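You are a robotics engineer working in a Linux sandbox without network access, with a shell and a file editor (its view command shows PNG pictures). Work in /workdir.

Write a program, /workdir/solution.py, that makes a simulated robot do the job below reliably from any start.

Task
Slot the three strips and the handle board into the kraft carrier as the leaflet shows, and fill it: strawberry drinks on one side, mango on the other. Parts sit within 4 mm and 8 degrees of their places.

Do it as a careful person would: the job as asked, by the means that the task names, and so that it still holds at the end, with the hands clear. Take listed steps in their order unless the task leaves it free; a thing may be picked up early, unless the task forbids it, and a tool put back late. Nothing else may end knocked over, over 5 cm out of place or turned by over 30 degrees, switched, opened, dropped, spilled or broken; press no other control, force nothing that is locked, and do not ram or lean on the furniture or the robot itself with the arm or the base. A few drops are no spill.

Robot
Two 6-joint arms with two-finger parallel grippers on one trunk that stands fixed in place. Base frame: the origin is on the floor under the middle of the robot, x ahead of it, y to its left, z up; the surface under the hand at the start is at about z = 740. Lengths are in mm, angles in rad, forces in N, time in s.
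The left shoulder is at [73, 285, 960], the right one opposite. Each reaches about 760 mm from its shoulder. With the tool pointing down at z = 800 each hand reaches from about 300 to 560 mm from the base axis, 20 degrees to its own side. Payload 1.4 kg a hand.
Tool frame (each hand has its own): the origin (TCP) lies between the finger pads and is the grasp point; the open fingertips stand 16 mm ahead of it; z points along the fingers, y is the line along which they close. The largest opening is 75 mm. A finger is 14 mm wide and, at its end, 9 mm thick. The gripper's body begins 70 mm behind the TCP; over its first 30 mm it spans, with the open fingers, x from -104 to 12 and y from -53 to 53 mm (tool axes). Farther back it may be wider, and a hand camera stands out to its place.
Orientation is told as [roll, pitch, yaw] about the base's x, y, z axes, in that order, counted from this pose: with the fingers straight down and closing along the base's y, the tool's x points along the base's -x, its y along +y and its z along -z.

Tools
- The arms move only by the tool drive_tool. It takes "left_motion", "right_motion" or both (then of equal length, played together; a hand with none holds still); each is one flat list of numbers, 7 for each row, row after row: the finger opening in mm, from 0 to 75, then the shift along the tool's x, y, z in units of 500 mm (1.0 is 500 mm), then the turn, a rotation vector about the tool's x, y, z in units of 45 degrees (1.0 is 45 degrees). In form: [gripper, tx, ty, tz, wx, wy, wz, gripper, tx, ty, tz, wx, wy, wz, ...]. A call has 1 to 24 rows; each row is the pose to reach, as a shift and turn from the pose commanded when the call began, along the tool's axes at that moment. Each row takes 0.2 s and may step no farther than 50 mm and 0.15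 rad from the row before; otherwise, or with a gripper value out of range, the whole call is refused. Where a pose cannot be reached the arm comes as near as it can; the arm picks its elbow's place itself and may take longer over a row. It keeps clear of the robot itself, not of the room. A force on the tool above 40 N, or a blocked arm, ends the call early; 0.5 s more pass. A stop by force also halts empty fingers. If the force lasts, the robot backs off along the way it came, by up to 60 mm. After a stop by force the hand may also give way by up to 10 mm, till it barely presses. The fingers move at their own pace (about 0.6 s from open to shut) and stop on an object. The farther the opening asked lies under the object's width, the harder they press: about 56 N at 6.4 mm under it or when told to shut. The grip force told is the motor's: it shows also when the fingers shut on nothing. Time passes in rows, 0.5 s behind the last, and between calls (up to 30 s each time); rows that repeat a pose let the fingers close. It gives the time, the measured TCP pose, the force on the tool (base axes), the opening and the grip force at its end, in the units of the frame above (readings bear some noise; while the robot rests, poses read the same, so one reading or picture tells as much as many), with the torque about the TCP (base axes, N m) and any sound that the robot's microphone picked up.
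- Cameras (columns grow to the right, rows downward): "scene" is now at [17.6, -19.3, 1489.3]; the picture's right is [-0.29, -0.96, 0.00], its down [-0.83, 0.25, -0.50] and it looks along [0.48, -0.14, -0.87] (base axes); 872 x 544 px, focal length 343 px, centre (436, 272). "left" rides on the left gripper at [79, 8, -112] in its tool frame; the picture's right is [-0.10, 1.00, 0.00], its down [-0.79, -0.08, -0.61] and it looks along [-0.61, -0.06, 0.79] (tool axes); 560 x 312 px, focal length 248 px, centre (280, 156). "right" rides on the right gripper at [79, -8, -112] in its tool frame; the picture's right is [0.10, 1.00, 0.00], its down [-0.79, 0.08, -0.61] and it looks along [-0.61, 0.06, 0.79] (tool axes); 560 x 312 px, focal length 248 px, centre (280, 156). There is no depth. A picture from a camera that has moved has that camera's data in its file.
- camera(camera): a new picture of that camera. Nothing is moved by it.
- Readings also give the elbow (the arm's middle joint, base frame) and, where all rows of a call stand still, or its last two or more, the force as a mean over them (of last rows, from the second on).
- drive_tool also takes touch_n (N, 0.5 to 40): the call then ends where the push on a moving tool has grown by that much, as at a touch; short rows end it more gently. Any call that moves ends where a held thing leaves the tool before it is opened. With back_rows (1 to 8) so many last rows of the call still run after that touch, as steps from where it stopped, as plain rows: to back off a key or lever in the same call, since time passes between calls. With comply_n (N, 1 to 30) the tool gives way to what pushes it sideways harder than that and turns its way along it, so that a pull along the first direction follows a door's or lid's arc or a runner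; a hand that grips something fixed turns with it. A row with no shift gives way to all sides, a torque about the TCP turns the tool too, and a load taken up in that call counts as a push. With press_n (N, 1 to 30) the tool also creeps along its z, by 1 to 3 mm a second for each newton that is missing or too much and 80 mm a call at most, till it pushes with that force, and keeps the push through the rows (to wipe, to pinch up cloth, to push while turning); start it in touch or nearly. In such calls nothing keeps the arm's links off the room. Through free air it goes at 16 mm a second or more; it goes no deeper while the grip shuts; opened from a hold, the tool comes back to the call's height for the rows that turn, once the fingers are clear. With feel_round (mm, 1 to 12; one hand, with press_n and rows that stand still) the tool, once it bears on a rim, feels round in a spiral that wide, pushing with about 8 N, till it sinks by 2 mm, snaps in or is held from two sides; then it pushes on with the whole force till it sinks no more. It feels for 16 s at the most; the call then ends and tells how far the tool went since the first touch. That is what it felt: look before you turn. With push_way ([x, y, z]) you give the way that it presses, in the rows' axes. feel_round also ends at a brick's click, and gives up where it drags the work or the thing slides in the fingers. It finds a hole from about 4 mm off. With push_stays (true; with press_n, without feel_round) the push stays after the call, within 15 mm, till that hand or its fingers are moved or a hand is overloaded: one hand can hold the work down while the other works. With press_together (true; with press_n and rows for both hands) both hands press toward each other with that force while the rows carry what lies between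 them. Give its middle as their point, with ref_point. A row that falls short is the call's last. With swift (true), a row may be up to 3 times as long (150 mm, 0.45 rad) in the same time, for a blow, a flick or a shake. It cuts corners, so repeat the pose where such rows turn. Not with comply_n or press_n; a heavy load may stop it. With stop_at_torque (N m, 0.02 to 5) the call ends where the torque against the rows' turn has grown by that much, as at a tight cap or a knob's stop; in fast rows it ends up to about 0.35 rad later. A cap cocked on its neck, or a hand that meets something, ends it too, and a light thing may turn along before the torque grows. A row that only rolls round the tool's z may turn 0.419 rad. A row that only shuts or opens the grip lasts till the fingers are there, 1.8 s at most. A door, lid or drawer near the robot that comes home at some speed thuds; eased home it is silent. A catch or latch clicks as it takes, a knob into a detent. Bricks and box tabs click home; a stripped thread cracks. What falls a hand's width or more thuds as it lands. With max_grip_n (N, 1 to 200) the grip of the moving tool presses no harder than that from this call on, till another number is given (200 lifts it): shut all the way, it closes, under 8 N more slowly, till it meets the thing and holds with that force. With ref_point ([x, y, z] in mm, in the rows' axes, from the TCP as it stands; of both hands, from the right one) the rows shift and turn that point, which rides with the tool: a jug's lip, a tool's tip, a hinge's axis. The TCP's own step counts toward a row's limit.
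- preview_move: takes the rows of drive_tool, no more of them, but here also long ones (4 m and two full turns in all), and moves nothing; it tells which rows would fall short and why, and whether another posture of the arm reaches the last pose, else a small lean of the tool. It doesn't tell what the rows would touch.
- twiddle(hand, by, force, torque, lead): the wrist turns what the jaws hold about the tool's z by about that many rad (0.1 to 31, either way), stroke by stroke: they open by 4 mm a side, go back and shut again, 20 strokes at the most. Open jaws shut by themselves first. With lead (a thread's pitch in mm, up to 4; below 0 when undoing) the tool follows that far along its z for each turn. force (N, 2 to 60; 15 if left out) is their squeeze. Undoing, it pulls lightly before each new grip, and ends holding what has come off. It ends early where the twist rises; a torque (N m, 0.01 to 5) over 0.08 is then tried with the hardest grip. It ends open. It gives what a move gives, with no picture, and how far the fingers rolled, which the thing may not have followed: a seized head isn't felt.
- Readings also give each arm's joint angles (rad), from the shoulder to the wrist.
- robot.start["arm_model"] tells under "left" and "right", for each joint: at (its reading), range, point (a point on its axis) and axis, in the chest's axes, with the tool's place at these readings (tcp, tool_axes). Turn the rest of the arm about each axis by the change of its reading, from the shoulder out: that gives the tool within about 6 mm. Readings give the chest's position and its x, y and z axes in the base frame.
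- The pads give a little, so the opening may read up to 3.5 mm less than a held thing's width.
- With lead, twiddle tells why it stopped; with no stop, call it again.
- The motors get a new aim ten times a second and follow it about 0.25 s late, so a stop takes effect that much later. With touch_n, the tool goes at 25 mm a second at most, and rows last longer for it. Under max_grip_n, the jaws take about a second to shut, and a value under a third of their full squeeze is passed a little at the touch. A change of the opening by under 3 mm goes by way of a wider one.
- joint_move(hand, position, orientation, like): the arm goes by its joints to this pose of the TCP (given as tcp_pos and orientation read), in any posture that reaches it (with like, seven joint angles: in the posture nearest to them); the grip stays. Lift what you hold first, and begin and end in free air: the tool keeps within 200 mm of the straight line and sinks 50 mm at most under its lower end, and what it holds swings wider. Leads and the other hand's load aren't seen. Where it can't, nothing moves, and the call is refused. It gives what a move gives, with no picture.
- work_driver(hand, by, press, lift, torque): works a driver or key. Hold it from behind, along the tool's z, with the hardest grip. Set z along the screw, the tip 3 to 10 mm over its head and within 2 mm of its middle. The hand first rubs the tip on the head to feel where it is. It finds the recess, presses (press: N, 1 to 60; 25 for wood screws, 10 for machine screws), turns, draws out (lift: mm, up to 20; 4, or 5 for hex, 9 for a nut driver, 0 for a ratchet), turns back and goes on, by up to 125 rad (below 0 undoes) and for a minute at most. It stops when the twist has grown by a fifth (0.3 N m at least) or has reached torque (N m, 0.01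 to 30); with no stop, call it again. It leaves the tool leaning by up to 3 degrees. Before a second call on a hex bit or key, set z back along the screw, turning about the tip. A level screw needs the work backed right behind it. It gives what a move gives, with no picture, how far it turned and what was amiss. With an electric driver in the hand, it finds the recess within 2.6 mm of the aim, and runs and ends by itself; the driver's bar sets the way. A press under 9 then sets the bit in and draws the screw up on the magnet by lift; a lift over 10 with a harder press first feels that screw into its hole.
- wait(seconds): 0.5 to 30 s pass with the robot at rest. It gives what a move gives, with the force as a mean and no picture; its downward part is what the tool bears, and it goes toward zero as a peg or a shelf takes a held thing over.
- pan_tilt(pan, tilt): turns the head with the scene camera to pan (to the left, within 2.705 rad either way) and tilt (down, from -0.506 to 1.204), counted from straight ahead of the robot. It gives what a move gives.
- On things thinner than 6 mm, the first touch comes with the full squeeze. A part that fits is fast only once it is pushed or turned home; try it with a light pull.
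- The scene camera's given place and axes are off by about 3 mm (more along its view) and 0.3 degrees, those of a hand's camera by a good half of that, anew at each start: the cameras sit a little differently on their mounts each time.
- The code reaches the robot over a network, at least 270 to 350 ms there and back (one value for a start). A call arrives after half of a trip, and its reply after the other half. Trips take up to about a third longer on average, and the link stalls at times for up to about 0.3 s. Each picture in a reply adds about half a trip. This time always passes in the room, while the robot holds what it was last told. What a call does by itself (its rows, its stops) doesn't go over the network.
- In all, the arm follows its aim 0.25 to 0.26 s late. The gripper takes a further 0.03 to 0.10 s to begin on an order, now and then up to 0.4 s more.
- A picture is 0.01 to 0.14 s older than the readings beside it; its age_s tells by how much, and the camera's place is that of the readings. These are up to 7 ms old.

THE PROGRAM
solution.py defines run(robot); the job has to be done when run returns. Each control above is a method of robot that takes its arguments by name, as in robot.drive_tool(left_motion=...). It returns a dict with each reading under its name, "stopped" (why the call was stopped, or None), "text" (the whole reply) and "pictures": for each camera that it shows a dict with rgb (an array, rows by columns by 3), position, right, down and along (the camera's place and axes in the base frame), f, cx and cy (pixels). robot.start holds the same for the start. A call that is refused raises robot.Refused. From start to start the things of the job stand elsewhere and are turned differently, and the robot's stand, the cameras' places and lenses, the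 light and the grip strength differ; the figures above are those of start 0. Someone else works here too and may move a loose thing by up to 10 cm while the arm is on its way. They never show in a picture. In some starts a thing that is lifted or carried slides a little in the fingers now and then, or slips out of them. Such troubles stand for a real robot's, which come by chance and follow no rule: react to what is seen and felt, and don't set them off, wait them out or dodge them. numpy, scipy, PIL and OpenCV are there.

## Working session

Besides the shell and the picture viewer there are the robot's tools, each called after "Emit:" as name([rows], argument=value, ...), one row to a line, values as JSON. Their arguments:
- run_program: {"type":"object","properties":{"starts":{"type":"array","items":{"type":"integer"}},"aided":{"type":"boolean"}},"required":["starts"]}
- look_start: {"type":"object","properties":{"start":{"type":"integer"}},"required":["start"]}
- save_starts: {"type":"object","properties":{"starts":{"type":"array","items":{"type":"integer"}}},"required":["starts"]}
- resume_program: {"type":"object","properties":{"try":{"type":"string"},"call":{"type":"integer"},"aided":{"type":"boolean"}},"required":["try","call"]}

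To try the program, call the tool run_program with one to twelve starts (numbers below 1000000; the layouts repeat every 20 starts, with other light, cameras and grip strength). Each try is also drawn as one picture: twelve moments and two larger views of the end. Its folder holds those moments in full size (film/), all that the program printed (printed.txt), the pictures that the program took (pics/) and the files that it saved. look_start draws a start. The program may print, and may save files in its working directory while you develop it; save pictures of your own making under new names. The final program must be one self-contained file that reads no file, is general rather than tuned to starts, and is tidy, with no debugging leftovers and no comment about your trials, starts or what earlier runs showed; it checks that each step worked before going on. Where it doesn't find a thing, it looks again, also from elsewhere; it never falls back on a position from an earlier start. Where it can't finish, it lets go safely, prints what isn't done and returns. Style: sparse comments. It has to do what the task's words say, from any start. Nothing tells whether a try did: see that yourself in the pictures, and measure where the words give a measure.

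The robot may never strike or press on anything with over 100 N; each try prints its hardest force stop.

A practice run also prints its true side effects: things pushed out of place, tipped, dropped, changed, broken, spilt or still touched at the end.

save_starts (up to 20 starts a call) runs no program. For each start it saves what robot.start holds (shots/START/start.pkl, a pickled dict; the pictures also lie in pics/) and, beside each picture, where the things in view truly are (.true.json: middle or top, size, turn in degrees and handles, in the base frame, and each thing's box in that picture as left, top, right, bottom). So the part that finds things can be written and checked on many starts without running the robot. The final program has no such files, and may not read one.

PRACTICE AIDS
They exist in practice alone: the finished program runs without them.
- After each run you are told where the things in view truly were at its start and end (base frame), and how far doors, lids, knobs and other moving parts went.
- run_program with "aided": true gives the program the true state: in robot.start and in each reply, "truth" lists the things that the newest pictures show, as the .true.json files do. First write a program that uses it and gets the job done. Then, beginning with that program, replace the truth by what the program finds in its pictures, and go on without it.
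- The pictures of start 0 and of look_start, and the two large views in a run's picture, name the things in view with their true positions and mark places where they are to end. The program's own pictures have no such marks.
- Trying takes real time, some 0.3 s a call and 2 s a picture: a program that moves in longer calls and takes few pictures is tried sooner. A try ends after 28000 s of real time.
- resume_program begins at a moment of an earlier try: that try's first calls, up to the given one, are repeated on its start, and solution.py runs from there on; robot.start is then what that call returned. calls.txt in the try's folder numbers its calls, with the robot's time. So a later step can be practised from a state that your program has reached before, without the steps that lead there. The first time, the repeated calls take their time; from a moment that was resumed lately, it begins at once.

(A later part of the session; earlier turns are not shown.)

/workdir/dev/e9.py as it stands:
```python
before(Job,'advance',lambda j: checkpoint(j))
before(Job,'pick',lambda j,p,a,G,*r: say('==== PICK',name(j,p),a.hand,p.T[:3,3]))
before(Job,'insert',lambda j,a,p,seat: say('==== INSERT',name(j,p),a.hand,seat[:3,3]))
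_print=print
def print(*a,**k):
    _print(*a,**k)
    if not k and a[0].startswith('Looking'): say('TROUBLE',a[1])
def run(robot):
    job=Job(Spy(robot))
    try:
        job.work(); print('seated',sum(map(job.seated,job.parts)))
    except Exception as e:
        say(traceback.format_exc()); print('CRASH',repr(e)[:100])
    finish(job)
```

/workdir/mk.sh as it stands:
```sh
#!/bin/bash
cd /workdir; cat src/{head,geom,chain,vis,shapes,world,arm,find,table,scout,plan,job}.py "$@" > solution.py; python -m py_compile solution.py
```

```bash
cd /workdir; cat src/job.py
```

```text
STAGES = {STRIP: (50, 40, 32, 12, -2), BOARD: (58, 40, 30, 20, 10, -2), BOTTLE: (59, 48, 38, 20, -1)}


class Job(Planner):
    """The handling: every step is checked, and a Trouble leads to a new look at the whole table."""

    def pick(self, part, arm, grip):
        holder = part.parent
        arm.span = span(part.shape, grip)
        arm.grip = arm.span + (19.5 if arm.span == CARD else 17)
        self.travel(arm, backed(part.T @ grip, self.headroom(arm, part.T @ grip, 30, 55)))
        for height in (16, 0):
            view = self.arrive(arm) if height else self.look(arm)
            self.see(view, holder or part)
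            if holder and part.shape is BOTTLE:
                self.see(view, part)
            self.take_in(view, [holder or part])
            arm.settle(backed(part.T @ grip, height), 2.5 if height else 1.3)
        if arm.miss(part.T @ grip) > 6:
            raise Trouble('the hand does not get to a part')
        if arm.span > 50:
            arm.slide(part.T @ grip @ pose(Z * 4), free=False)
        arm.jaws(0)
        if not arm.holding():
            part.known = False
            raise Trouble('the fingers missed a part')
        self.take(arm, part)
        arm.slide(raised(arm.T, self.headroom(arm, arm.T, 25, 75)), 12)
        self.check_load(arm)
        self.see_load(self.look(arm), part)

    def take(self, arm, part):
        """Notes that the part now rides in the fingers; a pinched card is squared up between their pads."""
        part.hand_to(arm)
        arm.load, arm.setbacks, L = part, 0, part.local
        if arm.span == CARD:
            R = turn(np.cross(L[:3, 1], Y * np.sign(L[1, 1]))) @ L[:3, :3]
            pinch = inverse(L)[:3, 3] * (1, 0, 1)
            part.loosen(spread_of(.4, 20, .4, 20, .6, 20, about=pose(pinch)))
            part.tie(arm, pose(-R @ pinch, R), sigmas(99, .15, 99, .25, 99, .25))
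        else:
            spin = 0 if part.shape is BOTTLE else 1.5
            part.loosen(spread_of(1, 1, .5, 1.5, 1.5, spin, about=pose(apply(inverse(L), Z * 8))))
        arm.unsettle(.5)

    def watch(self, arm, part, seat):
        """Has the other hand look at the part and the carrier from the side; returns that hand in a list, if it can."""
        other, rim = self.other(arm), np.c_[rectangle(100, 80), np.full(4, RIM)]
        points = np.vstack([apply(part.T, part.shape.lines[::5, 0]), apply(self.carrier.T, rim)])
        alike = [] if part.shape is BOTTLE else [(block_shape(178, 91, RIM), self.carrier.T)]
        worth = lambda view: self.sharpness(view, part, alike) + .5 * self.sharpness(view, self.carrier)
        arm.ahead = arm.chain.solve([self.aim(part, seat, height) for height in (0, 45)], arm.q)[0]
        T = self.viewpoint(other, points, worth, (200, 380), stay=not self.troubles)
        arm.ahead = []
        if T is None:
            self.park(other)
            return []
        if other.miss(T) > 1:
            self.travel(other, T)
        self.sight(part, [self.arrive(other)])
        return [other]

    def unsure(self, part):
        """The doubt in where the part's foot is over the carrier."""
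        J = part.against(self.carrier)[:2]
        return np.sqrt(np.linalg.eigvalsh(J @ self.belief.P @ J.T)[-1])

    def sight(self, part, views):
        seen = [self.see(view, self.carrier) for view in views]
        for view in views:
            self.see_load(view, part)
        return any(seen)

    def aim(self, part, seat, height, aside=0.0):
        return self.carrier.T @ pose((0, aside * np.sign(seat[1, 3]), height)) @ seat @ inverse(part.local)

    def off(self, part, seat):
        return unstep(inverse(self.carrier.T @ seat) @ part.T)

    def line_up(self, arm, part, seat, height, eyes):
        within = 1.3 if part.shape is BOTTLE else .9
        for _ in range(4):
            arm.settle(self.aim(part, seat, height), within, point=part.local[:3, 3], rise=.3)
            self.check_load(arm)
            if not self.sight(part, [self.look(eye) for eye in eyes]):
                raise Trouble('no camera sees the carrier')
            d = self.off(part, seat)
            if np.abs(d[:2]).max() < 1.3 * within and np.abs(d[3:]).max() < .025 * within:
                break

    def lower(self, arm, part, seat, heights):
        """Lowers the part from stage to stage; returns whether nothing held it up."""
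        for height in heights:
            for _ in range(2):
                ran = arm.slide(self.aim(part, seat, height), 5, free=False)
                self.check_load(arm)
                if not ran:
                    return False
                if self.off(part, seat)[2] < max(height + 3, 1.8):
                    break
            else:
                return self.off(part, seat)[2] < 7
        return True

    def approach(self, arm, part, seat):
        """The pose over the seat to come to first: high, and clear of what stands in the carrier."""
        hover, asides = STAGES[part.shape][0], (10, 20, 30) if part.shape is BOTTLE else (0,)
        shifts = np.array([(hover + up, aside) for up in range(6, 60, 8) for aside in asides])
        poses = np.array([self.aim(part, seat, *shift) for shift in shifts])
        q, room = arm.solve(poses)
        value = np.minimum(self.clearance(arm, q)[:, 0], 16) + shifts @ (.1, -.1) + 100 * np.minimum(room, .06)
        return poses[(value - 99 * (room < 0)).argmax()]

    def jostle(self):
        self.carrier.loosen(NUDGED)
        for part in self.whole(self.carrier)[1][1:]:
            part.loosen(spread_of(.1, .1, 0, .5, 0, 0))

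    def insert(self, arm, part, seat):
        """Puts the part into its seat; returns the hands whose cameras watched."""
        hover, *stages = STAGES[part.shape]
        self.travel(arm, self.approach(arm, part, seat))
        blind = not self.sight(part, [self.arrive(arm)])
        if blind:
            self.watch(arm, part, seat)
        arm.slide(self.aim(part, seat, hover + 6, 4), 15)
        self.check_load(arm)
        eyes = [arm]
        if blind or part.shape is not BOTTLE or self.unsure(part) > 1.2:
            eyes += self.watch(arm, part, seat)
        for _ in range(5):
            self.line_up(arm, part, seat, hover, eyes)
            done = self.lower(arm, part, seat, stages)
            self.jostle()
            if done:
                self.sight(part, [self.look(eyes[-1])])
                if np.abs(self.off(part, seat)[:3]).max() < 8:
                    return eyes
            part.loosen(spread_of(.3, .1, .5, .2, 1, .2, about=inverse(part.local)))
            arm.slide(raised(arm.T, hover - self.off(part, seat)[2]), 8, free=False)
            self.check_load(arm)
            self.sight(part, [self.look(eye) for eye in eyes])
        raise Trouble('a part would not go in')

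    def let_go(self, arm, wider):
        arm.slide(arm.T, free=False)
        arm.jaws(arm.span + wider)
        arm.load = None
        arm.unsettle(.5)

    def release(self, arm, part, seat, eyes):
        self.let_go(arm, 9.2 if part.shape is BOTTLE else 11.5)
        play = spread_of(.8, .8, .5, 1, 1, .01) if part.shape is BOTTLE else spread_of(.6, .25, 1, .7, .7, .3)
        part.put(seat, play, self.carrier)
        self.jostle()
        arm.slide(raised(arm.T, self.headroom(arm, arm.T, 30, 60)), 12)
        view = self.look(eyes[-1])
        self.see(view, self.carrier)
        if self.measure(view, part, .42, spread_of(1, 1, 8, 2, 3, .01)) is False:
            part.known = False
            raise Trouble('a part is not in its place')

    def set_aside(self, arm):
        """Puts what the hand holds down on a bare spot, so that it can be taken with another grip."""
        part, T = arm.load, self.plan_rest(arm)
        if T is None:
            raise Trouble('there is no spot to put a part down on')
        self.travel(arm, raised(T @ inverse(part.local), 50))
        view = self.arrive(arm)
        self.take_in(view)
        self.see_load(view, part)
        for height in (8, -2):
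            arm.slide(raised(T @ inverse(part.local), height), 8, free=height > 0)
            self.check_load(arm)
        self.let_go(arm, 17)
        if fallen(part):
            part.put(part.T, anyhow(part, 2, 2))
        else:
            self.set_down(part, part.T)
            part.known = part.shape is BOTTLE
        arm.slide(raised(arm.T, self.headroom(arm, arm.T, 30, 70)), 12)

    def hand_over(self, giver, T, grip):
        """Holds the card out at T, where the other hand takes it with that grip."""
        card, taker = giver.load, self.other(giver)
        self.park(taker)
        self.travel(giver, T @ inverse(card.local))
        taker.span, taker.grip = CARD, 22.0
        self.travel(taker, card.T @ grip @ pose(Z * -100))
        for distance in (55, 22, 0):
            self.check_load(giver)
            for arm in self.arms:
                self.see_load(self.look(arm), card)
            goal = card.T @ grip @ pose(Z * -distance)
            if taker.miss(goal) > 80:
                raise Trouble('the hands do not get to each other')
            taker.settle(goal, 1.3 + distance / 20)
        if taker.miss(card.T @ grip) > 5:
            taker.slide(taker.T @ pose(Z * -50))
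            raise Trouble('the hands do not get to each other')
        taker.jaws(0)
        if not taker.holding():
            raise Trouble('the fingers missed a part')
        self.take(taker, card)
        self.let_go(giver, 17)
        giver.slide(giver.T @ pose(Z * -70), 15)
        self.check_load(taker)
        self.see_load(self.look(taker), card)

    def deliver(self, arm):
        """Takes what the hand holds to its place or, where that grip won't do, a step nearer to it."""
        part, seat = arm.load, self.plan_seat(arm) if arm.setbacks < 3 else None
        if seat is not None:
            self.release(arm, part, seat, self.insert(arm, part, seat))
        elif part.shape is not BOTTLE and self.due(part) and arm.setbacks < 5 and (plan := self.plan_hand_over(arm)):
            self.hand_over(arm, *plan)
        else:
            self.set_aside(arm)

    def advance(self):
        """Does the next step of the job; returns False when none is left."""
        holding = [arm for arm in self.arms if arm.load]
        if holding:
            self.deliver(holding[0])
        elif all(map(self.seated, self.parts)):
            return False
        elif plan := next(filter(None, self.choices()), None):
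            self.pick(*plan)
        else:
            raise Trouble('the next part is not to be seen, or out of reach')
        return True

    def withdraw(self, arm):
        """Takes the hand straight up out of whatever it was doing."""
        arm.ahead = []
        arm.jaws(arm.grip)
        if arm.load and not arm.holding():
            arm.load.hand_to(None)
            arm.load.known, arm.load = False, None
        if not arm.load and arm.grip == 0:
            arm.jaws(min(arm.span + 12, 75))
        if arm.T[2, 3] < self.CLUTTER + 60:
            arm.slide(raised(arm.T, self.headroom(arm, arm.T, 10, 70)), 12, free=False)

    def take_stock(self):
        for arm in self.arms:
            self.withdraw(arm)
            if self.troubles % 3 == 2 and arm in self.calibrated:
                arm.doubt(.2)
                self.calibrated.remove(arm)
        if self.troubles > 1:
            self.turn_head()
        view = self.survey()
        self.find_holders()
        for arm in self.arms[::-1]:
            if arm not in self.calibrated:
                self.calibrate(arm)
        for part in self.parts:
            if not part.known:
                self.find_part(part, view)

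    def work(self):
        """Goes through the job, taking stock of the table at first, after any trouble and at the end."""
        steps, most, fresh_look = 0, 0, True
        while self.troubles < 9 and steps < 30:
            try:
                if fresh_look:
                    self.take_stock()
                if self.advance():
                    fresh_look = False
                elif fresh_look:
                    return
                else:
                    fresh_look = True
            except (Trouble, self.robot.Refused, np.linalg.LinAlgError) as trouble:
                print('Looking again:', trouble)
                self.troubles, fresh_look = self.troubles + 1, True
                for arm in self.arms:
                    arm.setbacks += 1
            steps, done = steps + 1, sum(map(self.seated, self.parts))
            if done > most:
                self.troubles, steps, most = 0, 0, done

    def finish(self):
        """Leaves the hands empty and clear, and tells what is not done."""
        for arm in self.arms:
            try:
                self.withdraw(arm)
                if arm.load:
                    self.set_aside(arm)
                self.park(arm)
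            except (Trouble, self.robot.Refused):
                if arm.load:
                    arm.slide(raised(arm.T, TABLE - arm.T[2, 3]), 5, free=False, touch_n=10)
                    self.let_go(arm, 17)
                    self.withdraw(arm)
        names = ['first strip', 'second strip', 'third strip', 'handle board']
        names += [f'a {flavour} drink' for flavour in FLAVOURS for _ in range(4)]
        undone = [name for name, part in zip(names, self.parts) if not self.seated(part)]
        print('Not in place: ' + ', '.join(undone) if undone else 'The carrier is built and filled.')


def run(robot):
    job = Job(robot)
    try:
        job.work()
    finally:
        job.finish()
```

```bash
cd /workdir; ./mk.sh dev/harness.py dev/e9.py; cat dev/h1.py; cat dev/tr.py; cat dev/ins.py; cat dev/mv.py; cat dev/ov2.py; cat dev/tools.py; cat dev/load.py; ls runs | tail -5
```

```text
exec(open('/workdir/dev/load.py').read())
src=open('src/find.py').read(); exec(src[src.index('def find_fallen'):].replace("            results.append((total, fit))","            results.append((total, fit)); print(apply(fit.T,shape.middle),fit.T[:3,2],'%.1f %.2f %d'%(total,fit.share,fit.count),score(apply(T,shape.middle)[None],T[None,:3,:3]))"))
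P=pics('/workdir/runs/015_start9'); v=view_of(P[91]); v.camera=None
print({k:T[:3,3].round() for k,T in v.things.items() if k[0]=='m'})
others=[(TRUNK,np.eye(4))]+[o for o in v.items() if o[1][2,3]<800]
import cProfile
cProfile.run("f=find_fallen([v],BOTTLE,'mango',others,[],np.random.default_rng(0))",'tmp/prof')
import pstats; pstats.Stats('tmp/prof').sort_stats('tottime').print_stats(6)
im=cv2.resize(v.rgb[130:330,380:680],None,fx=4,fy=4,interpolation=cv2.INTER_CUBIC); t=cv2.resize(v.tints['mango'][130:330,380:680],None,fx=4,fy=4)
cv2.imwrite('tmp/a.png',np.vstack([im[...,::-1],np.dstack([t*255]*3)])[::2,::2])
import sys,glob,re
n=int(sys.argv[2]) if sys.argv[2:] else 3
for f in sorted(glob.glob('/workdir/runs/%s*/trace.txt'%sys.argv[1])):
    L=open(f).read().split('\n'); print('##',f.split('/')[-2])
    for i,l in enumerate(L):
        if l.startswith('TROUBLE'):
            head=[x for x in L[:i] if x.startswith('====')][-1:]; look=[x for x in L[:i] if x.startswith(' look')][-1:]
            print(*head,*look,l); 
            for x in L[i-n:i]: print('     ',x.strip()[:130])
import sys,glob,re
for f in sorted(glob.glob('/workdir/runs/%s*/trace.txt'%sys.argv[1])):
    L=open(f).read().split('\n'); print('\n##',f.split('/')[-2],end=''); prev=''
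    for l in L:
        if l.startswith('==== INSERT') : on=re.search(sys.argv[2],l); print('\n'+l[12:30],end=' ') if on else 0; hand=l.split()[3]; w=False; last=None
        elif l.startswith('===='): on=False
        elif 'on' in dir() and on:
            if l.startswith(' look') and hand not in l and not w: print('W',end=' '); w=True
            if 'unsure' in l: print('u'+l.split()[-1],end=' ')
            if l.startswith('   off') and l!=last:
                v=[float(x) for x in re.findall(r'-?\d+\.\d+',l)]; last=l
                if 'slide' in prev:
                    F=float(re.findall(r'-?\d+\.\d+',prev.split('F')[1])[2]); print('%.0f(%.1f,%.1f%s)'%(v[2],v[0],v[1],' %.0fN'%F if F>2.5 else ''),end=' ')
                else: print('|',end='')
        prev=l
exec(open('/workdir/dev/load.py').read())
for d in sorted(glob.glob('/workdir/runs/%s*'%sys.argv[1])):
    P=pics(d); last={}; L=open(d+'/trace.txt').read().split('\n'); print('##',d[-11:])
    if len(sys.argv)>2: print(P[1]['truth'][0])
    for i,e in enumerate(P):
        seen={}
        for t in e['truth'] or []:
            k=t['name']
            if 'foot_top_z' in t: seen.setdefault(k,[]).append(np.r_[t['centre'][:2],t['foot_top_z'][0]])
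        for k,v in seen.items():
            if k in last and ('drink' in k or 'carrier' in k):
                for p in v:
                    dd=np.linalg.norm(np.array(last[k])-p,axis=1).min()
                    if dd>4 and p[2]<742:
                        j=[n for n,l in enumerate(L) if l.startswith(' look %d '%i)][0]
                        print(i,k,'%.0f mm'%dd,p.round(),[x for x in L[:j] if x.startswith('====')][-1:])
                        last[k].append(p)
            else: last[k]=v
exec(open('/workdir/dev/load.py').read())
sc=float(sys.argv[1]); ims=[]; cache={}
for a in sys.argv[2:]:
    run,st,i=a.split(':'); k='runs/%03d_start%s'%(int(run),st); P=cache.get(k) or cache.setdefault(k,pics('/workdir/'+k))
    v=view_of(P[int(i.rstrip('r'))]); im=overlay(v,[] if a.endswith('r') else v.items(),sc*560/v.size[0] if v.hand=='scene' else sc,1.4,not a.endswith('r')); cv2.putText(im,a,(5,25),0,.8,(255,255,0),2); ims.append(im)
mont(ims,'/workdir/tmp/a.png',2 if len(ims)>1 and sc<2.2 else 1,1)
import sys,time,pickle,glob,json; sys.path.insert(0,'/workdir/dev')
from mont import mont
def rectify(view,T,xr,yr,sc=6,grid=10,gain=1.0):
    xs=np.arange(xr[0],xr[1],1/sc);ys=np.arange(yr[1],yr[0],-1/sc)
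    P=np.stack([*np.meshgrid(xs,ys),np.zeros((len(ys),len(xs)))],-1)
    U=view.pixels(apply(T,P)).astype(np.float32)
    im=cv2.remap(view.rgb,U[...,0],U[...,1],cv2.INTER_CUBIC)
    im=np.clip(255*(im/255.)**(1/gain),0,255).astype(np.uint8)
    for x in np.arange(np.ceil(xr[0]/grid)*grid,xr[1],grid):
        cv2.putText(im,'%d'%x,(int((x-xr[0])*sc)-10,12),0,.4,(0,255,255))
        for y in np.arange(np.ceil(yr[0]/grid)*grid,yr[1],grid):
            cv2.drawMarker(im,(int(round((x-xr[0])*sc)),int(round((yr[1]-y)*sc))),(0,0,255),cv2.MARKER_CROSS,7)
            cv2.putText(im,'%d'%y,(2,int((yr[1]-y)*sc)+4),0,.4,(0,255,255))
    return im
def overlay(view,items,sc=3,gain=1.0,mask=False):
    im=cv2.resize(view.rgb,None,fx=sc,fy=sc,interpolation=cv2.INTER_CUBIC)
    im=np.clip(255*(im/255.)**(1/gain),0,255).astype(np.uint8)
    if mask:
        m=cv2.resize(view.free,None,fx=sc,fy=sc,interpolation=cv2.INTER_NEAREST); im[cv2.morphologyEx(m,cv2.MORPH_GRADIENT,np.ones((2,2)))>0]=(255,0,0)
    for k,(shape,T) in enumerate(items):
        mid,half=view.marks(shape,T,[b for j,b in enumerate(items) if j!=k])
        for a,b in zip(view.pixels(apply(T,mid-half*.6)),view.pixels(apply(T,mid+half*.6))):
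            cv2.line(im,tuple(np.int32(((a+.5)*sc-.5)*16)),tuple(np.int32(((b+.5)*sc-.5)*16)),(0,0,255) if shape is not CARRIER else (255,0,255),1,cv2.LINE_AA,4)
    return im
np.set_printoptions(suppress=True,precision=2,linewidth=170)
XZ=pose((0,0,0),turn(X*np.pi/2))
SH={'kraft drinks carrier':CARRIER,'cross strip':STRIP,'handle board':BOARD,'strawberry drink':BOTTLE,'mango drink':BOTTLE}
def truths(T):
    return [(SH[t['name']],flat(t['centre'][0],t['centre'][1],np.radians(t['yaw']),t['foot_top_z'][0])) for t in T if t['name'] in SH]
def shape_of(n):
    return CARRIER if n=='carrier' else RACK if n=='rack' else STAND if n=='stand' else BOARD if n=='board' else STRIP if n.startswith('strip') else LEAFLET if n.startswith('leaf') else BOTTLE
def pics(run):
    run=glob.glob('/workdir/runs/%03d_start*'%run)[0] if isinstance(run,int) else run
    return pickle.load(open(run+'/pics.pkl','rb'))
def view_of(e):
    p=dict(e['pic'],rgb=cv2.imdecode(e['pic']['rgb'],1)); v=View(p); v.T=e['T']; v.free=np.unpackbits(e['free'])[:v.free.size].reshape(v.free.shape); v.things=dict(e['things']); v.arms=e['arms']; v.hand=e['hand']
    v.items=lambda but=():[(shape_of(n),T) for n,T in v.things.items() if n not in but]
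    return v
import os
for f in 'head geom chain vis shapes world arm find table scout plan job'.split():
    if os.path.exists(f'/workdir/src/{f}.py'): exec(compile(open(f'/workdir/src/{f}.py').read(),f,'exec'))
exec(open('/workdir/dev/tools.py').read())
020_start10
020_start12
020_start15
020_start8
021_start12
```

Emit:
run_program(starts=[10], aided=true)

```text
start 10: the program ran to its end; ended at 768 s after 378 calls; force stops 0; side effects: none; picture: runs/022_start10/film.png
truly, at the start (base frame, mm): kraft drinks carrier middle [314.0, -85.0, 765.0], turned -72.0 degrees; cross strip middle [270.0, 85.0, 771.0], turned -90.0 degrees; cross strip middle [315.0, 85.0, 771.0], turned -90.0 degrees; cross strip middle [360.0, 85.0, 771.0], turned -90.0 degrees; handle board middle [437.0, 30.0, 798.0], turned -90.0 degrees; strawberry drink middle [246.0, -234.0, 782.0], turned 36.0 degrees; strawberry drink middle [342.0, -258.0, 782.0], turned -139.0 degrees; strawberry drink middle [305.0, -354.0, 782.0], turned -122.0 degrees; strawberry drink middle [516.0, -368.0, 782.0], turned 173.0 degrees; mango drink middle [234.0, -347.0, 782.0], turned -122.0 degrees; mango drink middle [430.0, -126.0, 782.0], turned -166.0 degrees; mango drink middle [428.0, -203.0, 782.0], turned -135.0 degrees; mango drink middle [415.0, -323.0, 782.0], turned 7.0 degrees; double-sided tape roll middle [295.0, -475.0, 752.0], turned -90.0 degrees; narrow hub middle [415.0, -500.0, 793.0], turned -90.0 degrees; leaflet middle [571.0, -100.0, 873.0], turned -90.0 degrees
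truly, at the end (base frame, mm): kraft drinks carrier middle [318.0, -86.0, 765.0], turned -71.0 degrees; cross strip middle [303.0, -45.0, 771.0], turned 19.0 degrees; cross strip middle [317.0, -86.0, 771.0], turned 19.0 degrees; cross strip middle [331.0, -127.0, 771.0], turned -161.0 degrees; handle board middle [317.0, -86.0, 798.0], turned -71.0 degrees; strawberry drink middle [317.0, -155.0, 786.0], turned 105.0 degrees; strawberry drink middle [304.0, -113.0, 786.0], turned -113.0 degrees; strawberry drink middle [274.0, -31.0, 786.0], turned 40.0 degrees; strawberry drink middle [289.0, -73.0, 786.0], turned -120.0 degrees; mango drink middle [343.0, -101.0, 786.0], turned -59.0 degrees; mango drink middle [360.0, -141.0, 786.0], turned 162.0 degrees; mango drink middle [319.0, -17.0, 786.0], turned -101.0 degrees; mango drink middle [330.0, -59.0, 786.0], turned 30.0 degrees; double-sided tape roll middle [295.0, -475.0, 752.0], turned -90.0 degrees; narrow hub middle [415.0, -500.0, 793.0], turned -90.0 degrees; tape dispenser middle [324.0, -640.0, 785.0], turned -90.0 degrees
truly, parts that move: light switch rocker turns from -7 (shut) to 7 (open) degrees: 7 at the start, 7 to 7 on the way, 7 at the end; door lever turns from 0 (shut) to 40 (open) degrees: -0 at the start, -0 to -0 on the way, -0 at the end
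seated 12
```

```bash
cd /workdir; python dev/tr.py 022 3; python dev/ins.py 022 . | cut -c1-220; grep CHECKPOINT runs/022_start10/trace.txt | tail -2
```

```text
## 022_start10

## 022_start10
strip0 left [-43.  W |40(-1.1,0.1) 32(-0.1,0.3) 13(-0.5,-0.0) -0(-0.6,-0.1 3N) |
strip1 left [0. 0. W |39(-0.4,0.0) 34(-0.1,-0.2) 13(-0.0,-0.9) 0(-0.1,-0.3) |
strip2 right [43.  W |45(-4.9,-0.5 4N) 45(-5.4,-0.7 5N) |42(-0.2,-0.1) 33(-0.9,-0.1) 14(-0.3,0.1) 1(-0.2,-0.2) |
board left [0. 0.  W |44(1.6,0.2) 41(0.6,0.2) 29(0.9,0.3) 22(1.8,0.0) 10(0.8,0.5) 1(1.0,0.8 3N) |
s3 right [-65.2 -2 u1.07 |47(-0.6,0.5) 36(-0.3,-0.1) 19(0.1,0.2) -0(-0.1,-0.4 4N) |
s0 right [ 65.2 -2 u1.10 |48(-0.8,-0.4) 40(0.2,-1.5) 20(-1.6,-1.0) 0(0.0,-0.3) |
s1 right [ 21.5 -2 u1.23 W |48(1.2,-1.5) 37(0.5,0.5) 19(-0.3,-0.6) 0(1.5,-0.7) |
s2 right [-21.5 -2 W |49(0.2,0.6) 39(1.2,0.1) 21(0.2,-0.1) -0(-0.0,-0.7) |
m3 right [-65.2  2 u1.21 W |50(0.8,0.5) 40(0.5,-2.1) 21(1.6,-1.1) 0(1.4,-1.1) |
m1 right [65.2 22. u1.11 |47(0.0,-0.7) 38(0.0,-0.9) 20(-1.0,-1.4) -0(0.8,0.9) |
m0 right [21.5 22. u1.24 W |48(-0.5,-0.1) 40(-1.2,0.6) 20(-2.2,0.5) 0(-2.5,1.5) |
m2 right [-21.5  2 u1.23 W |49(-1.4,-0.5) 39(-1.8,-0.5) 21(-1.4,-0.4) 0(-1.5,-0.4) |
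CHECKPOINT 370 time None cpu 168
CHECKPOINT 378 time None cpu 173
```

Emit:
run_program(starts=[21,22,23,24,25,26], aided=true)

```text
start 21: the program ran to its end; ended at 789 s after 388 calls; force stops 0; side effects: none; picture: runs/023_start21/film.png
truly, at the start (base frame, mm): kraft drinks carrier middle [290.0, 20.0, 765.0], turned -91.0 degrees; cross strip middle [270.0, 185.0, 771.0], turned -90.0 degrees; cross strip middle [315.0, 185.0, 771.0], turned -90.0 degrees; cross strip middle [360.0, 185.0, 771.0], turned -90.0 degrees; handle board middle [437.0, 130.0, 798.0], turned -90.0 degrees; strawberry drink middle [392.0, -19.0, 782.0], turned 147.0 degrees; strawberry drink middle [410.0, -266.0, 782.0], turned 19.0 degrees; strawberry drink middle [249.0, -268.0, 782.0], turned -4.0 degrees; strawberry drink middle [426.0, -92.0, 782.0], turned -103.0 degrees; mango drink middle [257.0, -146.0, 782.0], turned -68.0 degrees; mango drink middle [332.0, -158.0, 782.0], turned -66.0 degrees; mango drink middle [335.0, -273.0, 782.0], turned -16.0 degrees; mango drink middle [406.0, -153.0, 782.0], turned 4.0 degrees; narrow hub middle [415.0, -400.0, 793.0], turned -90.0 degrees; double-sided tape roll middle [295.0, -375.0, 752.0], turned -90.0 degrees; leaflet middle [578.0, -7.0, 873.0], turned -90.0 degrees
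truly, at the end (base frame, mm): kraft drinks carrier middle [290.0, 19.0, 765.0], turned -91.0 degrees; cross strip middle [291.0, 62.0, 771.0], turned -1.0 degrees; cross strip middle [291.0, 19.0, 771.0], turned -1.0 degrees; cross strip middle [290.0, -25.0, 771.0], turned -1.0 degrees; handle board middle [291.0, 19.0, 798.0], turned -91.0 degrees; strawberry drink middle [270.0, 83.0, 786.0], turned 146.0 degrees; strawberry drink middle [269.0, -46.0, 786.0], turned 54.0 degrees; strawberry drink middle [270.0, 39.0, 786.0], turned -164.0 degrees; strawberry drink middle [269.0, -2.0, 786.0], turned 32.0 degrees; mango drink middle [313.0, -47.0, 786.0], turned -47.0 degrees; mango drink middle [314.0, 86.0, 786.0], turned -44.0 degrees; mango drink middle [313.0, -3.0, 786.0], turned -15.0 degrees; mango drink middle [312.0, 39.0, 786.0], turned -24.0 degrees; double-sided tape roll middle [295.0, -375.0, 752.0], turned -90.0 degrees; narrow hub middle [415.0, -400.0, 793.0], turned -90.0 degrees; tape dispenser middle [324.0, -540.0, 785.0], turned -90.0 degrees
truly, parts that move: light switch rocker turns from -7 (shut) to 7 (open) degrees: 7 at the start, 7 to 7 on the way, 7 at the end
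call 216 stopped: stopped in row 8 (right hand): the held thing left the tool; the commanded pose is now the measured one
Looking again: a part slipped out of the fingers
seated 12

start 22: the program ran to its end; ended at 798 s after 408 calls; force stops 0; side effects: none; picture: runs/023_start22/film.png
truly, at the start (base frame, mm): kraft drinks carrier middle [423.0, 74.0, 765.0], turned -87.0 degrees; cross strip middle [370.0, 235.0, 771.0], turned -90.0 degrees; cross strip middle [415.0, 235.0, 771.0], turned -90.0 degrees; cross strip middle [460.0, 235.0, 771.0], turned -90.0 degrees; handle board middle [537.0, 180.0, 798.0], turned -90.0 degrees; strawberry drink middle [421.0, -85.0, 782.0], turned 165.0 degrees; strawberry drink middle [577.0, -206.0, 782.0], turned -144.0 degrees; strawberry drink middle [365.0, -220.0, 782.0], turned -1.0 degrees; strawberry drink middle [520.0, -39.0, 782.0], turned -92.0 degrees; mango drink middle [368.0, -154.0, 782.0], turned -79.0 degrees; mango drink middle [311.0, 73.0, 782.0], turned -21.0 degrees; mango drink middle [490.0, -177.0, 782.0], turned -30.0 degrees; mango drink middle [483.0, -109.0, 782.0], turned -90.0 degrees; double-sided tape roll middle [395.0, -325.0, 752.0], turned -90.0 degrees; narrow hub middle [515.0, -350.0, 793.0], turned -90.0 degrees; leaflet middle [681.0, 100.0, 873.0], turned -91.0 degrees
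truly, at the end (base frame, mm): kraft drinks carrier middle [425.0, 74.0, 765.0], turned -86.0 degrees; cross strip middle [422.0, 117.0, 771.0], turned 4.0 degrees; cross strip middle [425.0, 74.0, 771.0], turned 4.0 degrees; cross strip middle [428.0, 30.0, 771.0], turned 4.0 degrees; handle board middle [425.0, 74.0, 798.0], turned -86.0 degrees; strawberry drink middle [400.0, 136.0, 786.0], turned 175.0 degrees; strawberry drink middle [404.0, 95.0, 786.0], turned -149.0 degrees; strawberry drink middle [405.0, 49.0, 786.0], turned 54.0 degrees; strawberry drink middle [408.0, 6.0, 786.0], turned -75.0 degrees; mango drink middle [446.0, 97.0, 786.0], turned -86.0 degrees; mango drink middle [448.0, 53.0, 786.0], turned 24.0 degrees; mango drink middle [452.0, 10.0, 786.0], turned -70.0 degrees; mango drink middle [443.0, 138.0, 786.0], turned -68.0 degrees; double-sided tape roll middle [395.0, -325.0, 752.0], turned -90.0 degrees; tape dispenser middle [424.0, -490.0, 785.0], turned -90.0 degrees; narrow hub middle [515.0, -350.0, 793.0], turned -90.0 degrees
truly, parts that move: door lever turns from 0 (shut) to 40 (open) degrees: -0 at the start, -0 to -0 on the way, -0 at the end
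seated 12

start 23: the program ran to its end; ended at 739 s after 374 calls; force stops 0; side effects: none; picture: runs/023_start23/film.png
truly, at the start (base frame, mm): kraft drinks carrier middle [306.0, 44.0, 765.0], turned -88.0 degrees; cross strip middle [270.0, 235.0, 771.0], turned -90.0 degrees; cross strip middle [315.0, 235.0, 771.0], turned -90.0 degrees; cross strip middle [360.0, 235.0, 771.0], turned -90.0 degrees; handle board middle [437.0, 180.0, 798.0], turned -90.0 degrees; strawberry drink middle [402.0, 72.0, 782.0], turned 2.0 degrees; strawberry drink middle [369.0, -100.0, 782.0], turned -46.0 degrees; strawberry drink middle [328.0, -213.0, 782.0], turned 42.0 degrees; strawberry drink middle [220.0, -23.0, 782.0], turned 179.0 degrees; mango drink middle [420.0, 0.0, 782.0], turned -53.0 degrees; mango drink middle [255.0, -160.0, 782.0], turned 30.0 degrees; mango drink middle [416.0, -178.0, 782.0], turned 94.0 degrees; mango drink middle [485.0, -199.0, 782.0], turned -148.0 degrees; leaflet middle [568.0, 93.0, 873.0], turned -91.0 degrees; double-sided tape roll middle [295.0, -325.0, 752.0], turned -90.0 degrees; narrow hub middle [415.0, -350.0, 793.0], turned -90.0 degrees
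truly, at the end (base frame, mm): kraft drinks carrier middle [308.0, 44.0, 765.0], turned -89.0 degrees; cross strip middle [308.0, 88.0, 771.0], turned 1.0 degrees; cross strip middle [309.0, 44.0, 771.0], turned 1.0 degrees; cross strip middle [310.0, 1.0, 771.0], turned 1.0 degrees; handle board middle [309.0, 44.0, 798.0], turned -88.0 degrees; strawberry drink middle [288.0, -22.0, 786.0], turned -86.0 degrees; strawberry drink middle [286.0, 108.0, 786.0], turned -34.0 degrees; strawberry drink middle [287.0, 66.0, 786.0], turned -180.0 degrees; strawberry drink middle [289.0, 21.0, 786.0], turned 72.0 degrees; mango drink middle [330.0, 65.0, 786.0], turned -14.0 degrees; mango drink middle [333.0, -21.0, 786.0], turned 52.0 degrees; mango drink middle [328.0, 111.0, 786.0], turned 118.0 degrees; mango drink middle [331.0, 24.0, 786.0], turned -160.0 degrees; tape dispenser middle [324.0, -490.0, 785.0], turned -90.0 degrees; double-sided tape roll middle [295.0, -325.0, 752.0], turned -90.0 degrees; narrow hub middle [415.0, -350.0, 793.0], turned -90.0 degrees
truly, parts that move: door lever turns from 0 (shut) to 40 (open) degrees: -0 at the start, -0 to -0 on the way, -0 at the end
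seated 12

start 24: the program ran to its end; ended at 677 s after 356 calls; force stops 0; side effects: none; picture: runs/023_start24/film.png
truly, at the start (base frame, mm): kraft drinks carrier middle [369.0, -96.0, 765.0], turned -136.0 degrees; cross strip middle [320.0, 85.0, 771.0], turned -90.0 degrees; cross strip middle [365.0, 85.0, 771.0], turned -90.0 degrees; cross strip middle [410.0, 85.0, 771.0], turned -90.0 degrees; handle board middle [487.0, 30.0, 798.0], turned -90.0 degrees; strawberry drink middle [467.0, -395.0, 782.0], turned -66.0 degrees; strawberry drink middle [414.0, -232.0, 782.0], turned -66.0 degrees; strawberry drink middle [389.0, -301.0, 782.0], turned -155.0 degrees; strawberry drink middle [477.0, -247.0, 782.0], turned 176.0 degrees; mango drink middle [300.0, -315.0, 782.0], turned 97.0 degrees; mango drink middle [301.0, -228.0, 782.0], turned -84.0 degrees; mango drink middle [360.0, -375.0, 782.0], turned 16.0 degrees; mango drink middle [476.0, -312.0, 782.0], turned 0.0 degrees; double-sided tape roll middle [345.0, -475.0, 752.0], turned -90.0 degrees; narrow hub middle [465.0, -500.0, 793.0], turned -90.0 degrees; leaflet middle [625.0, -46.0, 873.0], turned -89.0 degrees
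truly, at the end (base frame, mm): kraft drinks carrier middle [375.0, -97.0, 765.0], turned -135.0 degrees; cross strip middle [406.0, -66.0, 771.0], turned -45.0 degrees; cross strip middle [375.0, -97.0, 771.0], turned -45.0 degrees; cross strip middle [344.0, -127.0, 771.0], turned -45.0 degrees; handle board middle [375.0, -97.0, 798.0], turned -135.0 degrees; strawberry drink middle [316.0, -126.0, 786.0], turned -56.0 degrees; strawberry drink middle [346.0, -96.0, 786.0], turned 56.0 degrees; strawberry drink middle [374.0, -68.0, 786.0], turned -23.0 degrees; strawberry drink middle [407.0, -36.0, 786.0], turned -109.0 degrees; mango drink middle [407.0, -96.0, 786.0], turned 57.0 degrees; mango drink middle [437.0, -67.0, 786.0], turned -104.0 degrees; mango drink middle [375.0, -127.0, 786.0], turned -14.0 degrees; mango drink middle [344.0, -158.0, 786.0], turned -67.0 degrees; double-sided tape roll middle [345.0, -475.0, 752.0], turned -90.0 degrees; narrow hub middle [465.0, -500.0, 793.0], turned -90.0 degrees; tape dispenser middle [374.0, -640.0, 785.0], turned -90.0 degrees
truly, parts that move: door lever turns from 0 (shut) to 40 (open) degrees: -0 at the start, -0 to -0 on the way, -0 at the end
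seated 12

start 25: the program ran to its end; ended at 1210 s after 399 calls; force stops 0; side effects: tape narrow roll is still touched; picture: runs/023_start25/film.png
truly, at the start (base frame, mm): kraft drinks carrier middle [413.0, -79.0, 765.0], turned -87.0 degrees; cross strip middle [370.0, 85.0, 771.0], turned -90.0 degrees; cross strip middle [415.0, 85.0, 771.0], turned -90.0 degrees; cross strip middle [460.0, 85.0, 771.0], turned -90.0 degrees; handle board middle [537.0, 30.0, 798.0], turned -90.0 degrees; strawberry drink middle [323.0, -170.0, 782.0], turned -68.0 degrees; strawberry drink middle [428.0, -378.0, 782.0], turned 72.0 degrees; strawberry drink middle [431.0, -297.0, 782.0], turned -31.0 degrees; strawberry drink middle [500.0, -259.0, 782.0], turned 124.0 degrees; mango drink middle [347.0, -239.0, 782.0], turned 72.0 degrees; mango drink middle [509.0, -110.0, 782.0], turned 12.0 degrees; mango drink middle [499.0, -173.0, 782.0], turned -97.0 degrees; double-sided tape roll middle [395.0, -475.0, 752.0], turned -90.0 degrees; narrow hub middle [515.0, -500.0, 793.0], turned -90.0 degrees; leaflet middle [663.0, -87.0, 873.0], turned -87.0 degrees; tape dispenser middle [424.0, -640.0, 785.0], turned -90.0 degrees
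truly, at the end (base frame, mm): kraft drinks carrier middle [413.0, -77.0, 765.0], turned -87.0 degrees; cross strip middle [412.0, -34.0, 771.0], turned 3.0 degrees; cross strip middle [414.0, -77.0, 771.0], turned -177.0 degrees; cross strip middle [416.0, -121.0, 771.0], turned -178.0 degrees; handle board middle [414.0, -77.0, 798.0], turned -87.0 degrees; strawberry drink middle [395.0, -144.0, 786.0], turned -52.0 degrees; strawberry drink middle [394.0, -98.0, 786.0], turned 74.0 degrees; strawberry drink middle [412.0, -347.0, 759.0], turned -32.0 degrees; strawberry drink middle [390.0, -15.0, 786.0], turned -115.0 degrees; mango drink middle [347.0, -239.0, 782.0], turned 72.0 degrees; mango drink middle [509.0, -110.0, 782.0], turned 12.0 degrees; mango drink middle [499.0, -173.0, 782.0], turned -97.0 degrees; mango drink middle [502.0, -410.0, 782.0], turned 39.0 degrees; double-sided tape roll middle [388.0, -464.0, 753.0], turned -80.0 degrees; narrow hub middle [516.0, -500.0, 793.0], turned -85.0 degrees; tape dispenser middle [424.0, -640.0, 785.0], turned -90.0 degrees
truly, parts that move: light switch rocker turns from -7 (shut) to 7 (open) degrees: 7 at the start, 7 to 7 on the way, 7 at the end
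Looking again: a part slipped out of the fingers
call 238 stopped: stopped in row 1 (right hand): the held thing left the tool; the commanded pose is now the measured one
Looking again: the hand does not get to a part
Looking again: the hand does not get to a part
Looking again: the hand does not get to a part
Looking again: the hand does not get to a part
Looking again: the hand does not get to a part
Looking again: the hand does not get to a part
Looking again: the hand does not get to a part
Looking again: the hand does not get to a part
seated 7

start 26: the program ran to its end; ended at 846 s after 381 calls; force stops 0; side effects: none; picture: runs/023_start26/film.png
truly, at the start (base frame, mm): kraft drinks carrier middle [305.0, 50.0, 765.0], turned -90.0 degrees; cross strip middle [270.0, 235.0, 771.0], turned -90.0 degrees; cross strip middle [315.0, 235.0, 771.0], turned -90.0 degrees; cross strip middle [360.0, 235.0, 771.0], turned -90.0 degrees; handle board middle [437.0, 180.0, 798.0], turned -90.0 degrees; strawberry drink middle [406.0, -134.0, 782.0], turned -87.0 degrees; strawberry drink middle [249.0, -84.0, 782.0], turned -17.0 degrees; strawberry drink middle [263.0, -147.0, 782.0], turned 98.0 degrees; strawberry drink middle [396.0, -72.0, 782.0], turned -12.0 degrees; mango drink middle [410.0, 17.0, 782.0], turned -114.0 degrees; mango drink middle [220.0, -3.0, 782.0], turned 98.0 degrees; mango drink middle [333.0, -156.0, 782.0], turned -108.0 degrees; mango drink middle [494.0, -212.0, 782.0], turned -173.0 degrees; double-sided tape roll middle [295.0, -325.0, 752.0], turned -90.0 degrees; narrow hub middle [415.0, -350.0, 793.0], turned -90.0 degrees; leaflet middle [575.0, 50.0, 873.0], turned -90.0 degrees
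truly, at the end (base frame, mm): kraft drinks carrier middle [303.0, 52.0, 765.0], turned -90.0 degrees; cross strip middle [303.0, 96.0, 771.0], turned 0.0 degrees; cross strip middle [303.0, 52.0, 771.0], turned 1.0 degrees; cross strip middle [303.0, 9.0, 771.0], turned 0.0 degrees; handle board middle [302.0, 52.0, 798.0], turned -90.0 degrees; strawberry drink middle [281.0, 30.0, 786.0], turned 53.0 degrees; strawberry drink middle [281.0, 118.0, 786.0], turned 6.0 degrees; strawberry drink middle [281.0, 74.0, 786.0], turned -134.0 degrees; strawberry drink middle [282.0, -13.0, 786.0], turned -89.0 degrees; mango drink middle [326.0, 32.0, 786.0], turned -152.0 degrees; mango drink middle [323.0, 74.0, 786.0], turned 124.0 degrees; mango drink middle [322.0, -12.0, 786.0], turned -77.0 degrees; mango drink middle [326.0, 119.0, 786.0], turned -144.0 degrees; tape dispenser middle [324.0, -490.0, 785.0], turned -90.0 degrees; double-sided tape roll middle [295.0, -325.0, 752.0], turned -90.0 degrees; narrow hub middle [415.0, -350.0, 793.0], turned -90.0 degrees
truly, parts that move: light switch rocker turns from -7 (shut) to 7 (open) degrees: 7 at the start, 7 to 7 on the way, 7 at the end
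Looking again: a part slipped out of the fingers
call 258 stopped: stopped in row 1 (left hand): the held thing left the tool; the commanded pose is now the measured one
seated 12
```

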